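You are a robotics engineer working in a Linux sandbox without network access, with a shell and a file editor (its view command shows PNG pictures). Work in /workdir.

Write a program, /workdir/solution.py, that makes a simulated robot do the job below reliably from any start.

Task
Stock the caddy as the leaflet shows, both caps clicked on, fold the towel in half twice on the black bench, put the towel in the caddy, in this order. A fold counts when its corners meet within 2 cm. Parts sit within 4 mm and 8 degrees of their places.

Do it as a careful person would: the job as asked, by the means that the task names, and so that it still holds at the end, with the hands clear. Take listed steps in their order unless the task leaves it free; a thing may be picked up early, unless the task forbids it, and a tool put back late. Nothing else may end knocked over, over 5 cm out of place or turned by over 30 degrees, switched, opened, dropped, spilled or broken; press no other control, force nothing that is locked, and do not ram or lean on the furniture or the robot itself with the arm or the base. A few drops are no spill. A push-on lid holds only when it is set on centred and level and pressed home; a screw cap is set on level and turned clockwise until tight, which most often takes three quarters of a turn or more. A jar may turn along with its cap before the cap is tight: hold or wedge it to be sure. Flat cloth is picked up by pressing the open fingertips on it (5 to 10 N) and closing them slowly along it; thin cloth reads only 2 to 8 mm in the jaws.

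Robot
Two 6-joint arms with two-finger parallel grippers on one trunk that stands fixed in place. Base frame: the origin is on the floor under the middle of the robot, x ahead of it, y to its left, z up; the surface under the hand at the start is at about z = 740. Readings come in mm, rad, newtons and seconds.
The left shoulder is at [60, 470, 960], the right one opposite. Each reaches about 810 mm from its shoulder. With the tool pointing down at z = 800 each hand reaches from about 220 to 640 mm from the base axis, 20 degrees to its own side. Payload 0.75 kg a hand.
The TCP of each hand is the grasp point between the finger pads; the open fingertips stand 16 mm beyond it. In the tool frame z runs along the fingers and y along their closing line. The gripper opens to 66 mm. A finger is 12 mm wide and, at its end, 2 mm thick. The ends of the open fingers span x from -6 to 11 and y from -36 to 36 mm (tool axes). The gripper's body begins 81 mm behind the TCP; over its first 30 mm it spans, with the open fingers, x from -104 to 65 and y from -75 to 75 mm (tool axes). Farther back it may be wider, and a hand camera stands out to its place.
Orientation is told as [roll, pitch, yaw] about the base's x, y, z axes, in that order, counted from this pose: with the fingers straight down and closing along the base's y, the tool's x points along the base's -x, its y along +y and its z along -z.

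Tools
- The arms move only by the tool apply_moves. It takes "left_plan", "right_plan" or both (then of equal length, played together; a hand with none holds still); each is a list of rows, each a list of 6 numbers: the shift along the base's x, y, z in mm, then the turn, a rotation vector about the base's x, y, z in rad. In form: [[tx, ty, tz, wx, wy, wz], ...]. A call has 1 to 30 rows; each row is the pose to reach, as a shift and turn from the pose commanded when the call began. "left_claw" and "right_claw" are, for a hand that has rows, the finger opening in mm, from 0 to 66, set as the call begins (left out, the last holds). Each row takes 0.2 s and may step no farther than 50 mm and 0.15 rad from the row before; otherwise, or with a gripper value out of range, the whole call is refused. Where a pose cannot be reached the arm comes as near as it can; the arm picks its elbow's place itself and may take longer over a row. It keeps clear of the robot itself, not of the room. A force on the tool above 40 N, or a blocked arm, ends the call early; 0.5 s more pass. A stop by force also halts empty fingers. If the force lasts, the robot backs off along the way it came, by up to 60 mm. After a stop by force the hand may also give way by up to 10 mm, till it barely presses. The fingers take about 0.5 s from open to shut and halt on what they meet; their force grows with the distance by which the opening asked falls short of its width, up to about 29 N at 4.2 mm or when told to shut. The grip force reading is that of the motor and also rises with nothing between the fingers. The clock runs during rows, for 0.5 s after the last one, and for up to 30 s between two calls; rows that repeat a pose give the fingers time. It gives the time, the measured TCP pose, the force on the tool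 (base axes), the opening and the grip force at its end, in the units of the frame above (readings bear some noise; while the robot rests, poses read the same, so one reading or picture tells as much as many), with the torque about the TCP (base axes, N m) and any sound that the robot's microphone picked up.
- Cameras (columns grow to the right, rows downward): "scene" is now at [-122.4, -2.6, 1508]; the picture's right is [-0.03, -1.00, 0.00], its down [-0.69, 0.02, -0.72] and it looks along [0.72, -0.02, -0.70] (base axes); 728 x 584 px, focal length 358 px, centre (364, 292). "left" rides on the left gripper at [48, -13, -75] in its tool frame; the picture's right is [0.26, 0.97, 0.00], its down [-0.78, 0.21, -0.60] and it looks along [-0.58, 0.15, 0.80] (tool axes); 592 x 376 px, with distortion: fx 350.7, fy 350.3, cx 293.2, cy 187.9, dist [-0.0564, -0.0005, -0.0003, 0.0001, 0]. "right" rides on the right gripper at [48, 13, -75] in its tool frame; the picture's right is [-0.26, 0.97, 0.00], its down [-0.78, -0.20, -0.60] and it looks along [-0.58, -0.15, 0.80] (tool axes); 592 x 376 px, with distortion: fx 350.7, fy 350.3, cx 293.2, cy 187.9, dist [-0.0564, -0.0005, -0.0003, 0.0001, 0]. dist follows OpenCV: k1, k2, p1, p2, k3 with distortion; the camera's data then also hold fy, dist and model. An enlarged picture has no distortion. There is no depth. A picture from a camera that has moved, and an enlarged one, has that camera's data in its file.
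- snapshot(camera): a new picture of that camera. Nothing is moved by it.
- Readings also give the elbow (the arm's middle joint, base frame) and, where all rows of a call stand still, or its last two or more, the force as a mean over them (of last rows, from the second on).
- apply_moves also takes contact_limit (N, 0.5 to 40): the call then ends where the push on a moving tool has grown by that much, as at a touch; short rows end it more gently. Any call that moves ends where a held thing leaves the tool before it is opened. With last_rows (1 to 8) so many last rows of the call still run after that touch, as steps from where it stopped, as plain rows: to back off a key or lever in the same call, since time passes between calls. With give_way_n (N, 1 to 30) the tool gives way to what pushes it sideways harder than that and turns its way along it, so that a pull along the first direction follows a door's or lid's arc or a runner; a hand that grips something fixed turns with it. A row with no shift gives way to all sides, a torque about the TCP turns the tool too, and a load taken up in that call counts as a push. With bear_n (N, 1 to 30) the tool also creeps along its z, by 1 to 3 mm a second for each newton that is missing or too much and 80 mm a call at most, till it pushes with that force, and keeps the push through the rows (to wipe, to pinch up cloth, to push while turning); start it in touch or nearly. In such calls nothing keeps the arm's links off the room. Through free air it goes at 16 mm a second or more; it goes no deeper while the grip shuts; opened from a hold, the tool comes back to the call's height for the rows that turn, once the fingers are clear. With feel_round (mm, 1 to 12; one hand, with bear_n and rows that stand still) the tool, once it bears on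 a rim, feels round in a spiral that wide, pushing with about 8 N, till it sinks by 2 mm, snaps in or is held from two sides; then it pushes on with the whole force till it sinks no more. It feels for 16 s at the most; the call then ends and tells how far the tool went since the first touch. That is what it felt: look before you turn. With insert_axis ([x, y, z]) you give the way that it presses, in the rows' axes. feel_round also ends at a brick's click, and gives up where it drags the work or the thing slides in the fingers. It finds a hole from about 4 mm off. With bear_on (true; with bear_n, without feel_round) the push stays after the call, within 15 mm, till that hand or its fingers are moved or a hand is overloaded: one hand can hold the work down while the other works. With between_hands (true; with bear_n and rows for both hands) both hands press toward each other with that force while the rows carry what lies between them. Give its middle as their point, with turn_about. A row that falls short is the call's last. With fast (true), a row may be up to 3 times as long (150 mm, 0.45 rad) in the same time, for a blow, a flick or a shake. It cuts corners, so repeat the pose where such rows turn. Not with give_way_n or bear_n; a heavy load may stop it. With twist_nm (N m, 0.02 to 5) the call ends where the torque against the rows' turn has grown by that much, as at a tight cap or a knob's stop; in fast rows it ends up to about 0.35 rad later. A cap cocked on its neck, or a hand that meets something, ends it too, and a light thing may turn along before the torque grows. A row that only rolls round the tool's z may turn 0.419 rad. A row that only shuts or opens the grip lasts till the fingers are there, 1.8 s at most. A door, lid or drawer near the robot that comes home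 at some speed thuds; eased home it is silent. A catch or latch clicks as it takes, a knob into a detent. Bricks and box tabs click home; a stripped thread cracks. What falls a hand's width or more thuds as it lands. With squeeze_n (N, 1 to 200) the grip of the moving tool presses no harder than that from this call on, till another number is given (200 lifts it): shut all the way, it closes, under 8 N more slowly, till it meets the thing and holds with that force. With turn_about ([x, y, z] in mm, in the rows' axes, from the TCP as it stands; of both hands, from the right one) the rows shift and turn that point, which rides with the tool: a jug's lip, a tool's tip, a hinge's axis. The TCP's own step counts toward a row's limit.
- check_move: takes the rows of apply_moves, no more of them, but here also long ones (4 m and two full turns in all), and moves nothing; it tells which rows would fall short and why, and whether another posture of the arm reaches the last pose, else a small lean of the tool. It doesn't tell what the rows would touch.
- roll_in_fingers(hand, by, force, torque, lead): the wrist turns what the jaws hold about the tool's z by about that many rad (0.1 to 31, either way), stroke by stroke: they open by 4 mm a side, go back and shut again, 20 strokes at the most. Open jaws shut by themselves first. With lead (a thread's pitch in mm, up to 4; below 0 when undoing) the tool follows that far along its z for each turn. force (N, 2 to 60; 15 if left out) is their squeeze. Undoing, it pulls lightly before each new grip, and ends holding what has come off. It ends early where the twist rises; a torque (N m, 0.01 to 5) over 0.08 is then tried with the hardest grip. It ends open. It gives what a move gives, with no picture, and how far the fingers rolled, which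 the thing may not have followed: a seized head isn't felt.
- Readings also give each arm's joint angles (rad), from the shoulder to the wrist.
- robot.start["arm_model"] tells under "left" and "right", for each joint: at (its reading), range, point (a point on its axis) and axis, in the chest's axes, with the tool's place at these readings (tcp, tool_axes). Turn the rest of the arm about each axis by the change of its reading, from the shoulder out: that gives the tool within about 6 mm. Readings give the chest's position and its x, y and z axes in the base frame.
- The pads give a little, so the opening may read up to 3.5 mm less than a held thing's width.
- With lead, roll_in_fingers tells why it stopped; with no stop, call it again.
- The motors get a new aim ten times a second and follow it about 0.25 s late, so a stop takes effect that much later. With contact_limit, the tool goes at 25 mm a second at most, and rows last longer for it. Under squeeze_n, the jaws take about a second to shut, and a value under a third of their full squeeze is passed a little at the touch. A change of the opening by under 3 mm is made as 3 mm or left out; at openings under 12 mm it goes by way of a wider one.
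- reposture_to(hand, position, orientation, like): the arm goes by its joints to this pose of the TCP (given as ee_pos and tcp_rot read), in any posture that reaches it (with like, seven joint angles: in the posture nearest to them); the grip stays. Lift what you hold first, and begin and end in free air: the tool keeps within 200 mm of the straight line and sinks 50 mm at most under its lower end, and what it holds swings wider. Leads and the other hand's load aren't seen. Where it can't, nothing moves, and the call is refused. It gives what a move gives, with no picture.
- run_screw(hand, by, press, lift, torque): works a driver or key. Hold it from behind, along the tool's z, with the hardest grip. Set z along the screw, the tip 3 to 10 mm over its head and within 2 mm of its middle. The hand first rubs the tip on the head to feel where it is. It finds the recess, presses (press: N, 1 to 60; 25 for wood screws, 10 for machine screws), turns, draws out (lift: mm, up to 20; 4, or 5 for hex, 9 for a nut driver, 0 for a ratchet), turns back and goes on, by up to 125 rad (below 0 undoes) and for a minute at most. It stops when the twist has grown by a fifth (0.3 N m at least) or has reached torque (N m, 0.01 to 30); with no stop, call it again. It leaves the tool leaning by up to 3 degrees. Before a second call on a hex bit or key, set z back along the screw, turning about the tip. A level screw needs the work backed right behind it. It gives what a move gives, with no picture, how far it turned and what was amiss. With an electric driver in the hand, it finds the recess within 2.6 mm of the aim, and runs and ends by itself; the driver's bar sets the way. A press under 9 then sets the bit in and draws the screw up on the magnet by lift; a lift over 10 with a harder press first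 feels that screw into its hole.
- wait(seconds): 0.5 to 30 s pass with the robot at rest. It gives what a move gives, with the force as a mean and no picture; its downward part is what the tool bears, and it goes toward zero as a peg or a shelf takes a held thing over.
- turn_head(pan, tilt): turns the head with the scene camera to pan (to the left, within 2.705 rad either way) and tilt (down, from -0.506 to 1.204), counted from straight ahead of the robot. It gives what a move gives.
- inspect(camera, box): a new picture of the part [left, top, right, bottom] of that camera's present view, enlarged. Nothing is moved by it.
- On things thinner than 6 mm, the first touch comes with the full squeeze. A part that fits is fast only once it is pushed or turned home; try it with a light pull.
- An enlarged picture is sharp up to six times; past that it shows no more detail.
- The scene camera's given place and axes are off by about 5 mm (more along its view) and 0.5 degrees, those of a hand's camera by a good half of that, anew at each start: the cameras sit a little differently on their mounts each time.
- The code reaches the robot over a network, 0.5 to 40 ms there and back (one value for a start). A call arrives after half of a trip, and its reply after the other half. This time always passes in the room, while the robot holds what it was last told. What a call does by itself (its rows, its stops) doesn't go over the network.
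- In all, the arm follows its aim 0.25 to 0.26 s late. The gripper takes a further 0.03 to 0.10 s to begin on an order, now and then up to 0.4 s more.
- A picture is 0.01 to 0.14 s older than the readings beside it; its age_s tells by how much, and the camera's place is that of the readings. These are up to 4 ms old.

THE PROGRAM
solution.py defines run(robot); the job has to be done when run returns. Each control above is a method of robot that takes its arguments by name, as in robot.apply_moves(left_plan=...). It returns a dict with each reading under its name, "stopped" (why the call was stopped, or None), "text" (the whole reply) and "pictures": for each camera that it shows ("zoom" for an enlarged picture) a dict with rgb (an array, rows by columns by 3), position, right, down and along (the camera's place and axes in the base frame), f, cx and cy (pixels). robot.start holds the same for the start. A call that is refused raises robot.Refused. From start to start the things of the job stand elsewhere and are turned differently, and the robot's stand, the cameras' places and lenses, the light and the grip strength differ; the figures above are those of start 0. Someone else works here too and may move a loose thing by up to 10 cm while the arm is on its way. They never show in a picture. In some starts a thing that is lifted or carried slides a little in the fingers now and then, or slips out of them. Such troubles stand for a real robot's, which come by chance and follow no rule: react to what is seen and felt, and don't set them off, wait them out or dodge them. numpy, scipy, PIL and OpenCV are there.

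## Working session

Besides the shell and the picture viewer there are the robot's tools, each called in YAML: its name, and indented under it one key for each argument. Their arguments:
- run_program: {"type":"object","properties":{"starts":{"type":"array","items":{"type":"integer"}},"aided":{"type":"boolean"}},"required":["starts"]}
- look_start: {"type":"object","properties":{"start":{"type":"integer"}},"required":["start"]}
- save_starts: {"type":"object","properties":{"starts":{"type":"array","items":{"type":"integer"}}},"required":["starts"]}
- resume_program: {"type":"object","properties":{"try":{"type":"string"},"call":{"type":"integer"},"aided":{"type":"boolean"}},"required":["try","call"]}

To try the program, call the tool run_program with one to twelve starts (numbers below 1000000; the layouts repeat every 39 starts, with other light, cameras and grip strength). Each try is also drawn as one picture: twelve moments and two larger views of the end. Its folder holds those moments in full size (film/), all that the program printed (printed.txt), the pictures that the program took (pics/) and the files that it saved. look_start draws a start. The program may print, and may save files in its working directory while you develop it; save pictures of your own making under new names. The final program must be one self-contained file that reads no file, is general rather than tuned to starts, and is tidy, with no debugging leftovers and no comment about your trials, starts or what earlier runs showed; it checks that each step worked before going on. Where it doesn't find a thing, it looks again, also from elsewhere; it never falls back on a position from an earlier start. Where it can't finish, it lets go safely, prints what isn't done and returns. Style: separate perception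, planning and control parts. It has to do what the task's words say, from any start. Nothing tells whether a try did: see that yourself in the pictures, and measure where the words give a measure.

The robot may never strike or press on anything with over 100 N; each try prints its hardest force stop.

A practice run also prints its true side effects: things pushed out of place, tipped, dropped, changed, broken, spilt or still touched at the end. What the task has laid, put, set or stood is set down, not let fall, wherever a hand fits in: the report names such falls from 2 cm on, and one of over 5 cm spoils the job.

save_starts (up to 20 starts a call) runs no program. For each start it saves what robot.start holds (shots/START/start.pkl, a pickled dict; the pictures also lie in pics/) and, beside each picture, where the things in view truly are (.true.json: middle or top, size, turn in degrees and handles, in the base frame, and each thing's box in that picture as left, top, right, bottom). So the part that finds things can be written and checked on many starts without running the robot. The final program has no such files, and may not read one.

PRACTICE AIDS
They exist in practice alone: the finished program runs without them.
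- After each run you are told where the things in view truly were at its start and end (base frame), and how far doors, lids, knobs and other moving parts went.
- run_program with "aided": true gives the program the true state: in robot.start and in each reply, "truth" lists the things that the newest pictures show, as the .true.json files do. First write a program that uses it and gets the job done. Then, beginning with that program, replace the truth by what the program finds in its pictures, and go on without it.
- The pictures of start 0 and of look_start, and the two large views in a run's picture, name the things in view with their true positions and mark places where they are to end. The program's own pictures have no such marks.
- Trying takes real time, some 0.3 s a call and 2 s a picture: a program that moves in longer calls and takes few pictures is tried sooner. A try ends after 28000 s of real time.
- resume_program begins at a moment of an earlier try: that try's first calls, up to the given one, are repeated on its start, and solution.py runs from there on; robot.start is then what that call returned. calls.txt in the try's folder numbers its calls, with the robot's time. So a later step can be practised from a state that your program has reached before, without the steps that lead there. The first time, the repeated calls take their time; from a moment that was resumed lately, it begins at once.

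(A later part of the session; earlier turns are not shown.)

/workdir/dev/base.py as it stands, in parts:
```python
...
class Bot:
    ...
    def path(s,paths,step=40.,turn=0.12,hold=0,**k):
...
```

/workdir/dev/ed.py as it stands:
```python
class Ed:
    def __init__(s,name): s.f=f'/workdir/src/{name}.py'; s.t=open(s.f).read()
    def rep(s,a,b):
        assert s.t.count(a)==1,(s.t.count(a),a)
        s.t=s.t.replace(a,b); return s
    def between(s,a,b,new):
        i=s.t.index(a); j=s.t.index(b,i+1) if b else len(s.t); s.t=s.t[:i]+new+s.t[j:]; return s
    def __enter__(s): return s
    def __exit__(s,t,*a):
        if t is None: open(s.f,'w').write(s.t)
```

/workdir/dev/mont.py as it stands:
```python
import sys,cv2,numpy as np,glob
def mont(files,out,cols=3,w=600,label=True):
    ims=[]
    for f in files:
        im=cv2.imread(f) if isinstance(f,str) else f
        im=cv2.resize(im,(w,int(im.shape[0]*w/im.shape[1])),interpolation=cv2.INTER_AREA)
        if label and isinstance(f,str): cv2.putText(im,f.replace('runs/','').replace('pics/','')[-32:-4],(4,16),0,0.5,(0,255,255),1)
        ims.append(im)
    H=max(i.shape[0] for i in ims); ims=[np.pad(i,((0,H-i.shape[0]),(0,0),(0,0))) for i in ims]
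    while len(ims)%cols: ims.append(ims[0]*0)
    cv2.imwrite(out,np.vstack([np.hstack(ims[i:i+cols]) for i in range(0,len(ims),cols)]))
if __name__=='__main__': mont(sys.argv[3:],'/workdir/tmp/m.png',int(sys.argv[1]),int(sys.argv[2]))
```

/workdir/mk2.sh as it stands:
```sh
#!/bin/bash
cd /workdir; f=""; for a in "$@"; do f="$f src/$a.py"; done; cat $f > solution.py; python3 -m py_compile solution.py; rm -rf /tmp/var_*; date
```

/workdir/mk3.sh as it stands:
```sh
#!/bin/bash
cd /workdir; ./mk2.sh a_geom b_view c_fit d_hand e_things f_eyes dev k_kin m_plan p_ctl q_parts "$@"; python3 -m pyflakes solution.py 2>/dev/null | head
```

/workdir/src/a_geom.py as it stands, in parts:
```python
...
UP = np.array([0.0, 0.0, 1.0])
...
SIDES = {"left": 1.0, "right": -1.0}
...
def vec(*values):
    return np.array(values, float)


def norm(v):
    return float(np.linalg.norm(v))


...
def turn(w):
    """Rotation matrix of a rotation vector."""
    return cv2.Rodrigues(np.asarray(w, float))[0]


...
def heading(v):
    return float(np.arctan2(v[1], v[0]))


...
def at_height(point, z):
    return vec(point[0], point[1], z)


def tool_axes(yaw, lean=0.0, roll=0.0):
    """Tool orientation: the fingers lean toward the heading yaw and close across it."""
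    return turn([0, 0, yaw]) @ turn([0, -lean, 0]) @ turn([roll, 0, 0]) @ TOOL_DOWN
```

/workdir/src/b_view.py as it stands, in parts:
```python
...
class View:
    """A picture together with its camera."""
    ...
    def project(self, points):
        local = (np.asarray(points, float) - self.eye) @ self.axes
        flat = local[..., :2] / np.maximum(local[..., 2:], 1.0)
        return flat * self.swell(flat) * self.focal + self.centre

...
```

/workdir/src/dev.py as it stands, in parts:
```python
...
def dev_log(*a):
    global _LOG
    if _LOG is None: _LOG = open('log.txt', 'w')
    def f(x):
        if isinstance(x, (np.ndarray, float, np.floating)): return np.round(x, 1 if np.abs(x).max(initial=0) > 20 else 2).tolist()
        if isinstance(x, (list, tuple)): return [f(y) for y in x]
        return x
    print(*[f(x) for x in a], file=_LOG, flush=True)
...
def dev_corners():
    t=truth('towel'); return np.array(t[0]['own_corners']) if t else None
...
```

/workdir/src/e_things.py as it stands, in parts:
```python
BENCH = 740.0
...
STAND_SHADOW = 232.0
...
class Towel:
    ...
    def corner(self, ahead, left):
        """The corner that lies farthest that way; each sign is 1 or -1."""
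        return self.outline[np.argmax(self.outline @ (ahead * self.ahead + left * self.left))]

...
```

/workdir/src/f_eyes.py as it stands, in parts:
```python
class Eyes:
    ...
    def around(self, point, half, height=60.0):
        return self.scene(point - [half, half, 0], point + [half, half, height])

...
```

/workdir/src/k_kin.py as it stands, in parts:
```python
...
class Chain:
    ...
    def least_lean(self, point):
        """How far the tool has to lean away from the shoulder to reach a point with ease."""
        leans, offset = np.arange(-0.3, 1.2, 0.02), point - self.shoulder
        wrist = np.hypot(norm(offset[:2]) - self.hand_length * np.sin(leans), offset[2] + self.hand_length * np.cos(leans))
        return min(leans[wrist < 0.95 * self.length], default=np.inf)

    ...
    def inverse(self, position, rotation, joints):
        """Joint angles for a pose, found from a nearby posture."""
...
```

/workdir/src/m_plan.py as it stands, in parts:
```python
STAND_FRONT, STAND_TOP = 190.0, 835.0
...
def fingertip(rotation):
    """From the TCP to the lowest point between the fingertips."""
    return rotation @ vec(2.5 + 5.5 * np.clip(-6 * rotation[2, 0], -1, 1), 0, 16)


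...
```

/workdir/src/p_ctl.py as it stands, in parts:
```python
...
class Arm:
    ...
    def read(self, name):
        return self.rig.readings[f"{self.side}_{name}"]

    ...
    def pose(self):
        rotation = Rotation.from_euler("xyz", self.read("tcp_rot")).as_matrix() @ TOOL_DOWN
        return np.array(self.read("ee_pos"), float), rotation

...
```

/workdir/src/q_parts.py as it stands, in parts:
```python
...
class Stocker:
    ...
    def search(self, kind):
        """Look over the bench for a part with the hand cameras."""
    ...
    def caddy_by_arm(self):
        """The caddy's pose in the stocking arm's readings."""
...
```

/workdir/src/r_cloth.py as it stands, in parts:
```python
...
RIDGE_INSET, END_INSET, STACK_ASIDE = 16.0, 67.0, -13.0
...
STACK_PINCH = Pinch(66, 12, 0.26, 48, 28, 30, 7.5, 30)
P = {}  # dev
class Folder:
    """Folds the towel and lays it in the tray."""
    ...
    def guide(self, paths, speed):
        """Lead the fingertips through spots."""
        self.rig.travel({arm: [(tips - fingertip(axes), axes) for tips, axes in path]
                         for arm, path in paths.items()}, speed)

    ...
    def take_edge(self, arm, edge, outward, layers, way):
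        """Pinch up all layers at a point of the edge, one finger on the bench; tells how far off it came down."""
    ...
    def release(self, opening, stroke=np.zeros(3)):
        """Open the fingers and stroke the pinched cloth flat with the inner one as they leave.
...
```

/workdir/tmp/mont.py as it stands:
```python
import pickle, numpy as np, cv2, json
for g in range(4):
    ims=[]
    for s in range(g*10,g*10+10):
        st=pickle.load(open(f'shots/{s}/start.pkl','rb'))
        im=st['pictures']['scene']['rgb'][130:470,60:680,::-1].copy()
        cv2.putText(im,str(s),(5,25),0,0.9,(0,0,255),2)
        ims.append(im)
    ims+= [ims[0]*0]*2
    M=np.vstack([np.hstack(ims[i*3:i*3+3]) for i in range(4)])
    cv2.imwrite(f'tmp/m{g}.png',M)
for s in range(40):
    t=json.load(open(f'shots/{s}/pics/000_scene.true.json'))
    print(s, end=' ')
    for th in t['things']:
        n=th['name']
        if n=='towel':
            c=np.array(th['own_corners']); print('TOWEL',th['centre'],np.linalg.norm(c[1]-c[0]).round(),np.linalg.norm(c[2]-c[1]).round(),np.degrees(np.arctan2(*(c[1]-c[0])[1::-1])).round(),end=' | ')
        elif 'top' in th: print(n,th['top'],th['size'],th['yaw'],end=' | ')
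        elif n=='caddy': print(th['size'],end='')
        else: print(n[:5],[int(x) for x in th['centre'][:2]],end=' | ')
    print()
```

```bash
cd /workdir && python3 dev/st2.py 075 076 077 079; cat src/x_k.py src/x_m.py src/x_v.py src/x_r.py
```

```text
run | F2 y top,2nd,3rd | W y | end y | end x | spread | op | stray | pos | close move
075_2005 | -7 -14 -16 | -1 -14 -14 |-19 -15 -20 |-11   7  -4 | 22 | 36  12 10.4 |  1   1  -2 | 390   1 |  9  27   1
075_2004 |  7  -6  -3 | 10  -5  -2 |-10 -13 -13 |  0   1   2 | 13 | 27  16 14.2 |  1   2  -9 | 389  -8 |  8  27   0
079_2025 | -5 -12 -16 | -1 -12 -15 | -9 -14 -16 |  1   5   6 | 17 | 38  12  8.7 |  0   0  -7 | 404 -14 |  7  28   1
079_2024 | -7 -10 -19 | -3 -10 -19 | -8 -10 -19 | -3   0   3 | 19 | 49   9  8.8 |  1  -1 -11 | 401 -36 |  6  22  -2
079_2028 | -8 -13 -18 | -5 -12 -17 | -8 -10 -15 |  0   0   5 | 16 | 46  12  8.3 |  0   0  -9 | 414 -34 | 10  27  -1
079_2027 | -5 -13 -16 | -2 -13 -15 | -7 -14 -13 |  1   4   7 | 15 | 29  16 14.9 | -1  -1  -6 | 412 -16 | 10  28  -1
079_2029 | -6 -12 -17 | -4 -12 -17 | -7 -12 -13 |  1   4   8 | 15 | 52  20 14.4 | -1   1  -8 | 416 -22 | 12  22  -1
077_1004 |  0 -11  -8 |  2 -10  -6 | -1 -12  -8 |  0   1  -2 | 12 | 48  14  9.2 |  0   0  -7 | 425 -16 |  7  26   0
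077_2016 |  2 -14 -11 |  6 -14 -10 | -1 -17 -14 | -1   0   1 | 17 | 41  10  9.2 |  0   1 -11 | 410  -3 | 12  24  -4
079_29   | -3 -13 -11 |  2 -13 -10 | -1 -14  -8 |  3   4   8 | 15 | 40  14  9.0 |  1   0  -6 | 435 -15 | 10  25   1
077_29   |  0 -11 -10 |  5 -10  -9 |  0 -12 -10 | -4   3   1 | 14 | 48  15  9.1 |  1   0  -6 | 438 -13 | 10  24  -1
079_2001 |  0 -11 -11 |  5 -10  -8 |  0  -5  -7 | -9  -1  -3 | 9 | 44  12 10.5 |  1   2 -11 | 393 -20 |  9  20  -3
075_2010 | -3 -12 -12 |  1 -12 -11 |  6 -11  -5 | -6  -2  -1 | 17 | 48  10  9.1 | -1   2  -8 | 411 -18 | 11  23  -2
079_2023 |  0 -10 -12 |  4  -9 -11 |  6  -2  -4 | -1   5   8 | 13 | 41  11  9.3 |  2   2 -10 | 409 -28 | 11  24  -3
075_2006 |  2 -10  -9 |  7 -10  -8 |  7 -10  -6 | -9  -2  -6 | 18 | 52  11  9.8 | -2   0 -11 | 419  -8 |  7  22  -2
075_2009 |  0 -13 -14 |  4 -13 -13 |  7  -9  -4 | -3   4   3 | 17 | 49  12  9.8 |  0   0  -9 | 414 -24 |  7  23  -2
077_2006 | -3 -10 -13 |  3 -10 -10 |  7 -11  -6 | -8   0  -5 | 20 | 51  12  9.2 |  2  -2 -11 | 418  -1 |  9  22  -2
075_2008 | -2 -11 -12 |  2 -12 -12 |  8 -12  -5 |  3   5   8 | 20 | 44  12  8.8 |  1   3  -6 | 418 -12 | 10  27  -1
077_2017 |  4 -10  -6 |  6  -9  -3 |  8  -8  -2 | -4  -1  -6 | 16 | 38  10  9.5 |  0  -1 -11 | 408 -26 |  8  24  -2
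079_2026 |  0 -10 -11 |  4 -10  -9 |  8  -4  -4 | -1   5   4 | 13 | 49  13  9.8 |  1   0  -8 | 408 -16 | 10  24  -1
077_2014 |  4  -9  -8 |  6  -9  -8 |  9  -8  -4 | -2   1   0 | 17 | 44  13 10.4 | -2  -1  -9 | 402 -29 |  9  23  -2
075_2000 |  1 -10  -8 |  2 -11  -8 | 10  -6   1 |  3   2   3 | 16 | 46   9  8.7 |  1   2  -9 | 413 -16 |  9  26  -2
079_2022 | -2 -12 -17 |  0 -12 -18 | 10  -4  -5 | 11   3  15 | 16 | 34  17 15.0 |  2   3  -8 | 411 -27 | 11  24  -2
079_2030 | -3 -13 -14 |  1 -12 -13 | 10  -9  -1 |  3   2   8 | 19 | 50  12 10.0 |  2   3  -8 | 415 -22 |  9  23  -2
077_2007 |  2 -10  -9 |  5 -10  -8 | 11  -8  -2 | -1  -2   0 | 19 | 45  12  9.0 |  0  -2 -13 | 421 -31 | 12  19  -4
077_2020 |  2 -10 -10 |  5 -11 -10 | 13  -6  -1 | -2   3   1 | 20 | 41  12  9.1 | -1  -1  -9 | 411 -16 |  7  27  -2
079_2021 |  0  -9 -12 |  3 -10 -11 | 14 -10  -1 |  4   5   6 | 24 | 44  12  8.9 | -1   0  -9 | 401  -6 |  9  27  -2
075_2007 |  3 -10 -11 |  5 -10  -9 | 17  -5   1 |  5   4   2 | 22 | 35  12  9.6 | -1  -2 -13 | 407 -32 |  7  25  -5
CL=[0]
def clear2(rig):
    L=rig.left; k=0
    rig.call('snapshot',camera='scene')
    for t in sorted([t for t in TRUTH if 'size' in t and 'centre' in t and t['name'] in NAMES.values()],key=lambda t:-t['size'][2]):
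        c=np.array(t['centre'])
        if 270<c[0]<570 and c[1]<435:
            r=tool_axes(0); g=at_height(c,740+max(22,t['size'][2]-15)); h=vec(345+60*CL[0],515-0*CL[0],g[2]+1); k+=1; CL[0]+=1
            rig.follow({L:[(g+90*UP,r),(g,r)]},left_claw=66,speed=240); rig.claw([L],0,2)
            rig.follow({L:[(g+75*UP,r),(h+75*UP,r),(h,r)]},speed=240); rig.claw([L],66,1); rig.move(L,h+80*UP,speed=240)
    return k
def run(robot):
    dev_variant()
    END_PINCH.least=STACK_PINCH.least=1.5
    job=Job(robot); rig,st,fo=job.rig,job.stocker,job.folder
    for a in rig.arms.values(): rig.anchor(a)
    for _ in range(4):
        if not clear2(rig): break
    job.prepare(); t=fo.see()[0]; C=dev_corners(); d=at_height(C.mean(0)-np.mean([t.corner(a,b) for a in(1,-1) for b in(1,-1)],0),0)
    for a in rig.arms.values(): a.offset.learn(t.middle,t.middle+d)
    T=truth('caddy','top')
    if T: st.arm.offset.learn(st.caddy.origin,at_height(T[0]['top'],740))
    steps=[("the towel's first fold", fo.advance, lambda: fo.folds >= 1, 1),("the towel's second fold", fo.advance, lambda: fo.folds >= 2, 1),("the towel in the caddy", fo.advance, lambda: fo.stowed, 1)][:P.get('n',3)]
    while steps and job.keep_at(*steps[0][1:]):
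        dev_step(steps[0][0], job); steps.pop(0)
def dev_stow(self, stack):
    arm, tray = self.stocker.arm, self.stocker.caddy_by_arm()
    outward, drawn = -stack.left, -tray.axes[:, 1]
    edge = stack.edge((stack.corner(1, -1) + stack.corner(-1, -1)) / 2 + STACK_ASIDE * stack.ahead, outward)
    self.take_edge(arm, arm.offset(edge), outward, 4, STACK_PINCH)
    position, axes = arm.pose()
    def over(far, height, tilt):
        return (at_height(tray([STACK_ASIDE, 0, 0]) + far * drawn, BENCH + height), turn(np.radians(tilt) * np.cross(UP, drawn)) @ tool_axes(heading(tray.axes[:, 0])))
    def look(tag):
        c = arm.pose()[0] * [1, 1, 0] + [0, 80, BENCH]; self.eyes.around(c, 135, 100)
        H = dev_corners()
        if H is not None: dev_log('STEP', tag, self.rig.calls, ((H - H[1]) @ turn(np.pi * UP))[[0, 2, 3], :2].round().ravel().astype(int).tolist(), self.stocker.caddy.inverse()(H[1]).round(), H[0][2] - H[1][2], arm.opening)
    look('A')
    self.guide({arm: [(at_height(position + fingertip(axes) + 40 * outward, BENCH + 45), axes), over(*P['first'])]}, 110); look('first')
    for step in P['steps']:
        self.guide({arm: [over(*s) for s in step]}, 80); look(str(step[-1]).replace(' ', ''))
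    self.release(40); look('free')
Folder.stow = dev_stow
B={}
VARS=[{}]
def run(robot):
    dev_variant()
    job=Job(robot); st=job.stocker; rig=job.rig
    rig.call('snapshot',camera='scene'); t=truth('caddy','top')
    if t:
        Pc=Pose(at_height(t[0]['top'],740),turn(np.radians(t[0]['yaw']+90)*UP))
        for seat in LEAFLET:
            f,_=dev_near(seat.kind,Pc(seat.foot))
            if f is not None and norm(f-Pc(seat.foot))<6: st.filled.append(seat)
    else: st.filled=LEAFLET[:P.get('filled',1)]
    job.keep_at(job.prepare, lambda: job.folder.known, 2)
    for seat in [s for s in LEAFLET if s not in st.filled][:P.get('seats',1)]:
        if not job.keep_at(lambda: st.advance(seat), lambda: seat in st.filled, 5): break
    job.free_hands()
```

```bash
cd /workdir && for r in runs/073_* runs/072_*; do echo "$(basename $r | sed 's/_start/_/') $(grep -h '^VARIANT' $r/log.txt | cut -c9-) W$(grep -h '^RES W' $r/log.txt | sed 's/.*\[\[//; s/\.0//g; s/\], \[/;/g; s/\]\]//; s/ //g') $(grep -h '^STEP' $r/log.txt | sed 's/STEP \([^ ]*\) [0-9]* \[\([^]]*\)\].*/\2/' | awk -F', ' '{printf "| %3d %3d %3d ", $2,$4,$6}')"; done; grep -h '^STEP' runs/073_*/log.txt | head -8
```

```text
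073_12 0 W2,4;-1,-11;4,-7 
073_18 0 W-9,6;-1,-8;-10,-8 
073_21 0 W-9,5;-3,-11;-7,-10 
073_26 0 W-2,-5;-2,-14;1,-18 
073_28 0 W-1,8;-1,-9;-10,-2 
073_29 0 W4,4;2,-10;-3,-6 
073_3 0 W5,4;-3,-8;3,-10 
073_32 0 W-4,4;5,-12;-6,-14 
073_35 0 W-0,7;-1,-9;-2,-9 
073_36 0 W-3,-0;-5,-13;-3,-13 
073_6 0 W-4,6;0,-11;-4,-8 
073_9 0 W-5,6;-2,-11;-6,-9 
072_1 3 W-4,3;0,-12;-3,-12 |   5 -13 -12 |  -1 -12 -13 |  -8 -11 -15 | -13 -15 -17 |  -8 -15 -15 |  -9 -15 -15 
072_15 1 W2,0;-4,-9;2,-13 |   3 -10 -13 |   1 -11 -11 |  -3 -10 -12 |  -4  -7 -11 |   5  -4  -6 |   4  -5  -6 
072_23 3 W-8,4;2,-9;-8,-12 |   9 -10 -12 |   2 -10 -13 |  -1 -10 -15 | -12 -15 -19 |  -2 -14 -15 |  -2 -15 -15 
072_27 2 W-4,-0;0,-11;-2,-13 |   0 -11 -13 |  -2 -11 -13 |  -6 -11 -14 | -16 -16 -17 |  -4 -12 -13 |  -5 -12 -14 
072_37 2 W2,1;-1,-13;3,-11 |   6 -12 -11 |   5 -12 -10 |   1 -12 -11 | -10 -14 -14 |   3 -12 -10 |   3 -13 -10 
072_40 0 W-0,1;0,-11;0,-13 |   4 -11 -13 |   4 -11 -13 |   4 -10 -12 |  -2  -7  -9 |  12  -5  -2 |  12  -5  -2 
072_48 0 W-6,-1;-3,-9;-4,-15 |  -1  -8 -14 |  -2  -9 -15 |  -3  -9 -15 |  -9  -7 -13 |  -3  -7 -12 |  -3  -8 -13 
072_54 0 W-4,1;-7,-9;-6,-12 |   1 -10 -13 |  -2 -11 -14 |  -6 -11 -15 |  -2   0  -5 |   3   2  -3 |   3   2  -3 
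072_62 2 W7,3;-6,-11;10,-2 |   3 -12  -2 |   6 -13   5 |   5 -13   5 |  -1 -13   6 |  11  -9  17 |  10  -9  16 
072_66 3 W-3,3;2,-12;-4,-13 |   5 -12 -12 |   1 -11 -12 |  -2 -12 -14 | -12 -15 -18 |  -1 -13 -12 |  -2 -14 -13 
072_76 1 W-3,7;3,-11;-2,-8 |   7 -11  -8 |   7  -8  -6 |   5 -10  -7 |   0  -9  -8 |  15  -5   0 |  14  -5  -1 
072_9 1 W-2,5;1,-11;-2,-10 |   8 -10  -9 |   5 -10  -9 |   4 -10  -9 |  -2 -11 -11 |  10  -8  -4 |   9  -8  -5 
```

```bash
cd /workdir && ls runs/072_start76/p | tail -22 | tr '\n' ' '; grep -h '^STEP' runs/072_start76/log.txt runs/072_start1/log.txt; python3 - <<'E'
import re,sys,cv2
sys.path.insert(0,'dev')
from mont import mont
fs=[]
for s in ('76','1'):
    r=f'runs/072_start{s}'
    n=[int(l.split()[2]) for l in open(r+'/log.txt') if l.startswith('STEP')]
    fs+=[f'{r}/p/{k:03d}_zoom.png' for k in (n[0],n[3],n[4])]
mont(fs,'tmp/m.png',3,600)
E
```

```text
111_zoom.json 111_zoom.png 112_zoom.json 112_zoom.png 115_right.json 115_right.png 125_zoom.json 125_zoom.png 127_zoom.json 127_zoom.png 129_zoom.json 129_zoom.png 131_zoom.json 131_zoom.png 133_zoom.json 133_zoom.png 138_zoom.json 138_zoom.png 139_zoom.json 139_zoom.png 140_zoom.json 140_zoom.png STEP A 125 [-2, 7, 3, -11, -2, -8] [-89.0, 556.0, 11.0] 18.0 10.5
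STEP first 127 [-4, 7, 8, -8, 2, -6] [-108.0, 259.0, 8.0] 18.0 10.0
STEP (-80,100,-45) 129 [-4, 5, 7, -10, 1, -7] [-105.0, 181.0, 7.0] 18.0 9.7
STEP (10,100,-45) 131 [-4, 0, 6, -9, 1, -8] [-99.0, 90.0, 10.0] 20.0 9.7
STEP (70,30,-30) 133 [-2, 15, 7, -5, 2, 0] [-98.0, 73.0, 10.0] 19.0 10.0
STEP free 138 [-2, 14, 7, -5, 2, -1] [-98.0, 73.0, 10.0] 18.0 59.9
STEP A 118 [-3, 5, 1, -13, -2, -12] [45.0, 558.0, 4.0] 19.0 10.2
STEP first 120 [-3, -1, 5, -12, 2, -13] [-78.0, 225.0, 4.0] 17.0 9.9
STEP (-80,128,-58) 122 [-2, -8, 6, -11, 3, -15] [-85.0, 144.0, 3.0] 20.0 9.9
STEP (10,128,-58) 124 [-3, -13, 5, -15, 2, -17] [-85.0, 44.0, 7.0] 16.0 9.9
STEP (70,30,-30) 126 [-4, -8, 5, -15, 2, -15] [-85.0, 44.0, 7.0] 20.0 9.9
STEP free 131 [-4, -9, 5, -15, 2, -15] [-85.0, 44.0, 7.0] 20.0 60.0
```

View /workdir/tmp/m.png

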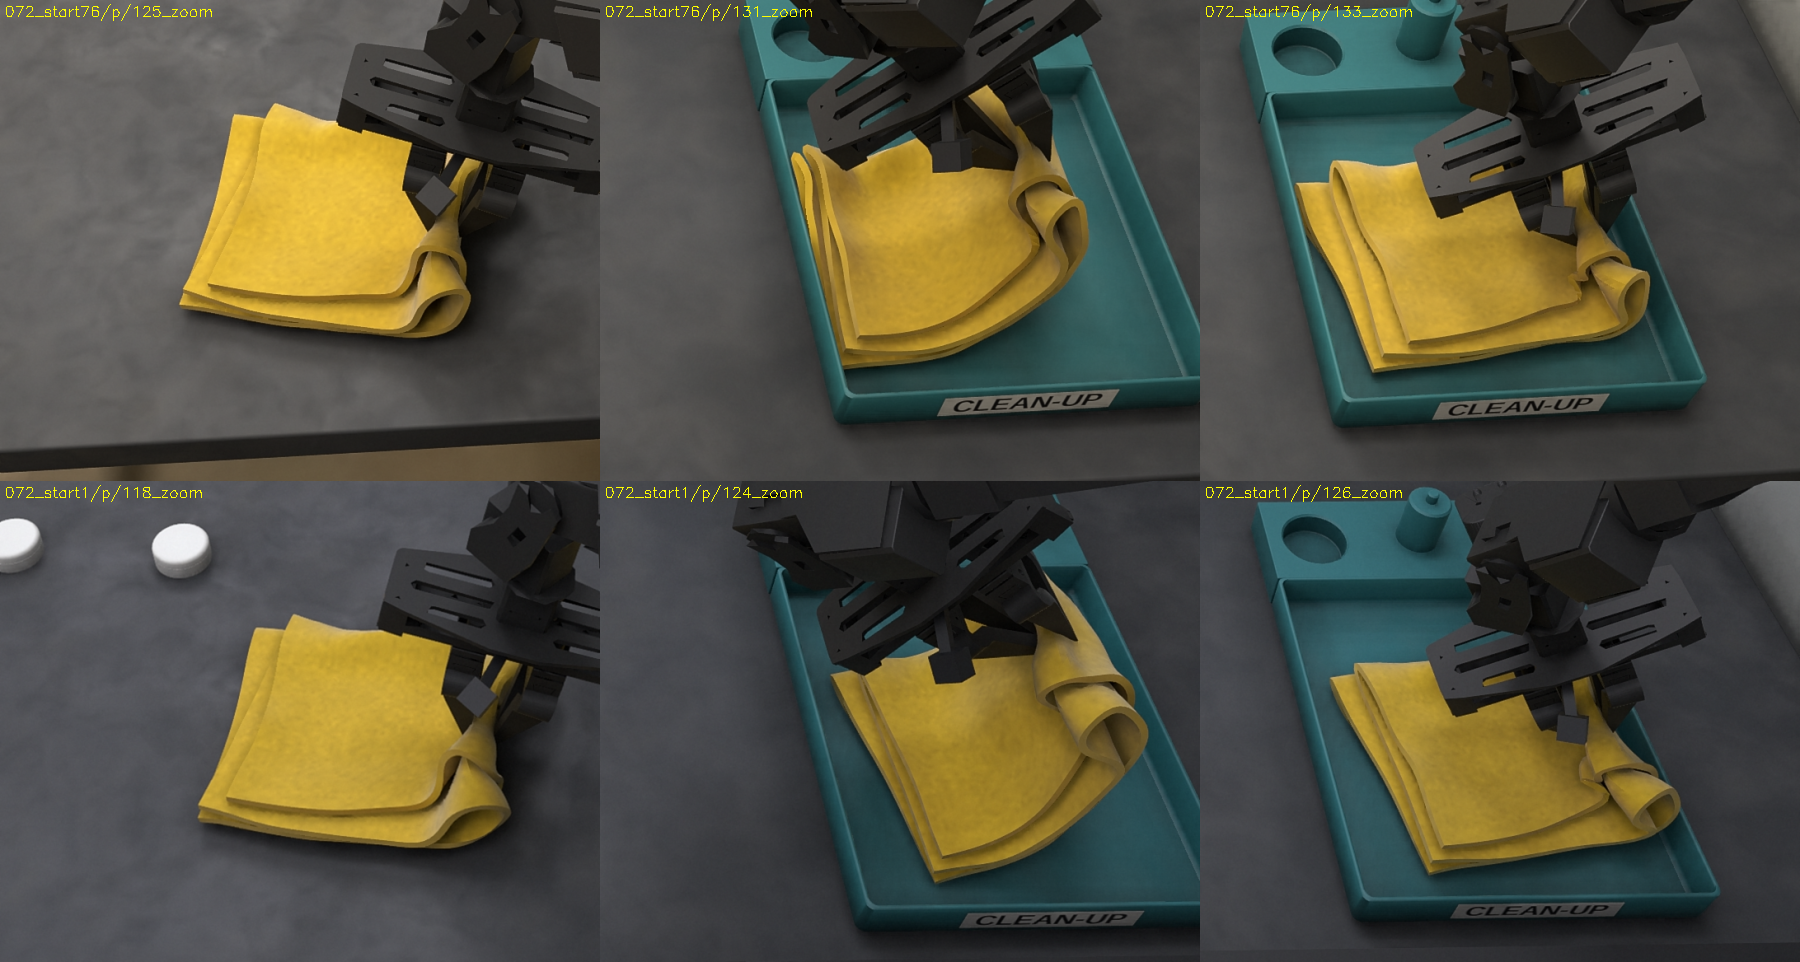

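```bash
cd /workdir && python3 - <<'E'
import sys
sys.path.insert(0,'dev')
from ed import Ed
with Ed('e_things') as e:
    e.rep("STAND_SHADOW = 232.0\n","STAND_FRONT, STAND_TOP, STAND_SHADOW = 190.0, 835.0, 232.0\n")
    e.rep('''def patches(view, kind):''','''def hide_stand(view):
    """Blank the robot's stand, which hides the near strip of the bench from the scene camera."""
    corners = [(x, y, STAND_TOP) for x, y in ((60, -700), (STAND_FRONT - 7, -700), (STAND_FRONT - 7, 700), (60, 700))]
    cv2.fillPoly(view.hidden, [np.int32(view.project(corners))], 1.0)


def patches(view, kind):''')
with Ed('m_plan') as e:
    e.rep("STAND_FRONT, STAND_TOP = 190.0, 835.0\n","")
with Ed('f_eyes') as e:
    e.rep('''        return View(picture, self.balance["scene"])''','''        view = View(picture, self.balance["scene"])
        hide_stand(view)
        return view''')
with Ed('q_parts') as e:
    e.rep('''            for x, y in ((270, 420), (290, 190), (470, 420), (450, 170), (600, 330)):
                position = vec(x, y * SIDES[arm.side], BENCH + 230)
                rotation = tool_axes(arm.chain.outward(position), max(0.0, arm.chain.least_lean(position)))
''','''            for x, y, swing in LOOKOUTS:
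                position = vec(x, y * SIDES[arm.side], BENCH + 230)
                yaw = arm.chain.outward(position) + swing * SIDES[arm.side]
                rotation = tool_axes(yaw, max(0.0, arm.chain.least_lean(position)))
''')
    e.rep('''HAND_SLACK = (0.04, 8, 6)
''','''HAND_SLACK = (0.04, 8, 6)

# Where the left hand looks out for a lost part: x, y and its turn from straight outward. The right one mirrors them.
LOOKOUTS = [(270, 500, -1.7), (270, 420, 0), (260, 270, 2.35), (290, 190, 0), (470, 420, 0), (450, 170, 0), (600, 330, 0)]
''')
E
cat > src/x_m.py <<'E'
def dev_stow(self, stack):
    arm, tray = self.stocker.arm, self.stocker.caddy_by_arm()
    outward, drawn = -stack.left, -tray.axes[:, 1]
    edge = stack.edge((stack.corner(1, -1) + stack.corner(-1, -1)) / 2 + STACK_ASIDE * stack.ahead, outward)
    self.take_edge(arm, arm.offset(edge), outward, 4, STACK_PINCH)
    position, axes = arm.pose()
    def over(far, height, tilt):
        return (at_height(tray([STACK_ASIDE, 0, 0]) + far * drawn, BENCH + height), turn(np.radians(tilt) * np.cross(drawn, UP)) @ tool_axes(heading(tray.axes[:, 0])))
    def look(tag):
        c = arm.pose()[0] * [1, 1, 0] + [0, 80, BENCH]; self.eyes.around(c, 135, 100)
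        H = dev_corners()
        if H is not None: dev_log('STEP', tag, self.rig.calls, ((H - H[1]) @ turn(np.pi * UP))[[0, 2, 3], :2].round().ravel().astype(int).tolist(), self.stocker.caddy.inverse()(H[1]).round(), H[0][2] - H[1][2], arm.opening)
    look('A')
    self.guide({arm: [(at_height(position + fingertip(axes) + 40 * outward, BENCH + 45), axes), over(*P['first'])]}, 110)
    for step in P['steps']:
        self.guide({arm: [over(*s) for s in step]}, 80); look(str(step[-1]).replace(' ', ''))
    self.release(40); look('free')
Folder.stow = dev_stow
E
cat > src/x_v.py <<'E'
LAY=[(58,55,45),(70,30,30)]
B=dict(first=(-170,118,28))
VARS=[dict(B,steps=[[(-80,118,48),(10,118,48)],LAY,[(0,110,48)],LAY,[(-10,125,48)],LAY,[(-10,125,60)],[(58,55,52),(66,40,44)],[(70,30,30)]])]
E
cat > dev/step.py <<'E'
import sys,re,glob,ast,numpy as np
rows={}
for n in sys.argv[1:]:
    for r in sorted(glob.glob(f'/workdir/runs/{n}_*')):
        L=open(r+'/log.txt').read().split('\n'); v=[l for l in L if l.startswith('VARIANT')][0][8:]
        W=[ast.literal_eval(re.match(r'RES W \d+ (.*)',l)[1]) for l in L if l.startswith('RES W')]
        S=[(l.split()[1],ast.literal_eval(re.search(r'\d (\[.*?\])',l)[1]),ast.literal_eval(re.search(r'\] (\[.*?\])',l)[1])) for l in L if l.startswith('STEP')]
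        if W and S: rows.setdefault(v,[]).append((r.split('/')[-1].replace('start',''),W[-1],S))
def sp(c):
    C=np.vstack([np.reshape(c,(3,2)),[0,0]]); return np.linalg.norm(C[:,None]-C,axis=2).max()
for v,R in sorted(rows.items()):
    print('variant',v,[s[0] for s in R[0][2]])
    for name,W,S in R: print(f'{name:8s} W {W[0][1]:3.0f} {sp(W):2.0f} |',' |'.join(f'{c[1]:3d} {sp(c):2.0f} {p[1]:3.0f}' for _,c,p in S))
    m=min(len(S) for *_,S in R); T=np.array([[c[1] for _,c,p in S[-m:]] for *_,S in R]); D=np.array([[sp(c) for _,c,p in S[-m:]] for *_,S in R])
    print(' t mean',T.mean(0).round(1),'sd',T.std(0).round(1),'\n spread',D.mean(0).round(1),'max',D.max(0).round())
E
./mk3.sh r_cloth x_v s_job x_k x_m
```

```text
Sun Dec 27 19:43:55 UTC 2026
```

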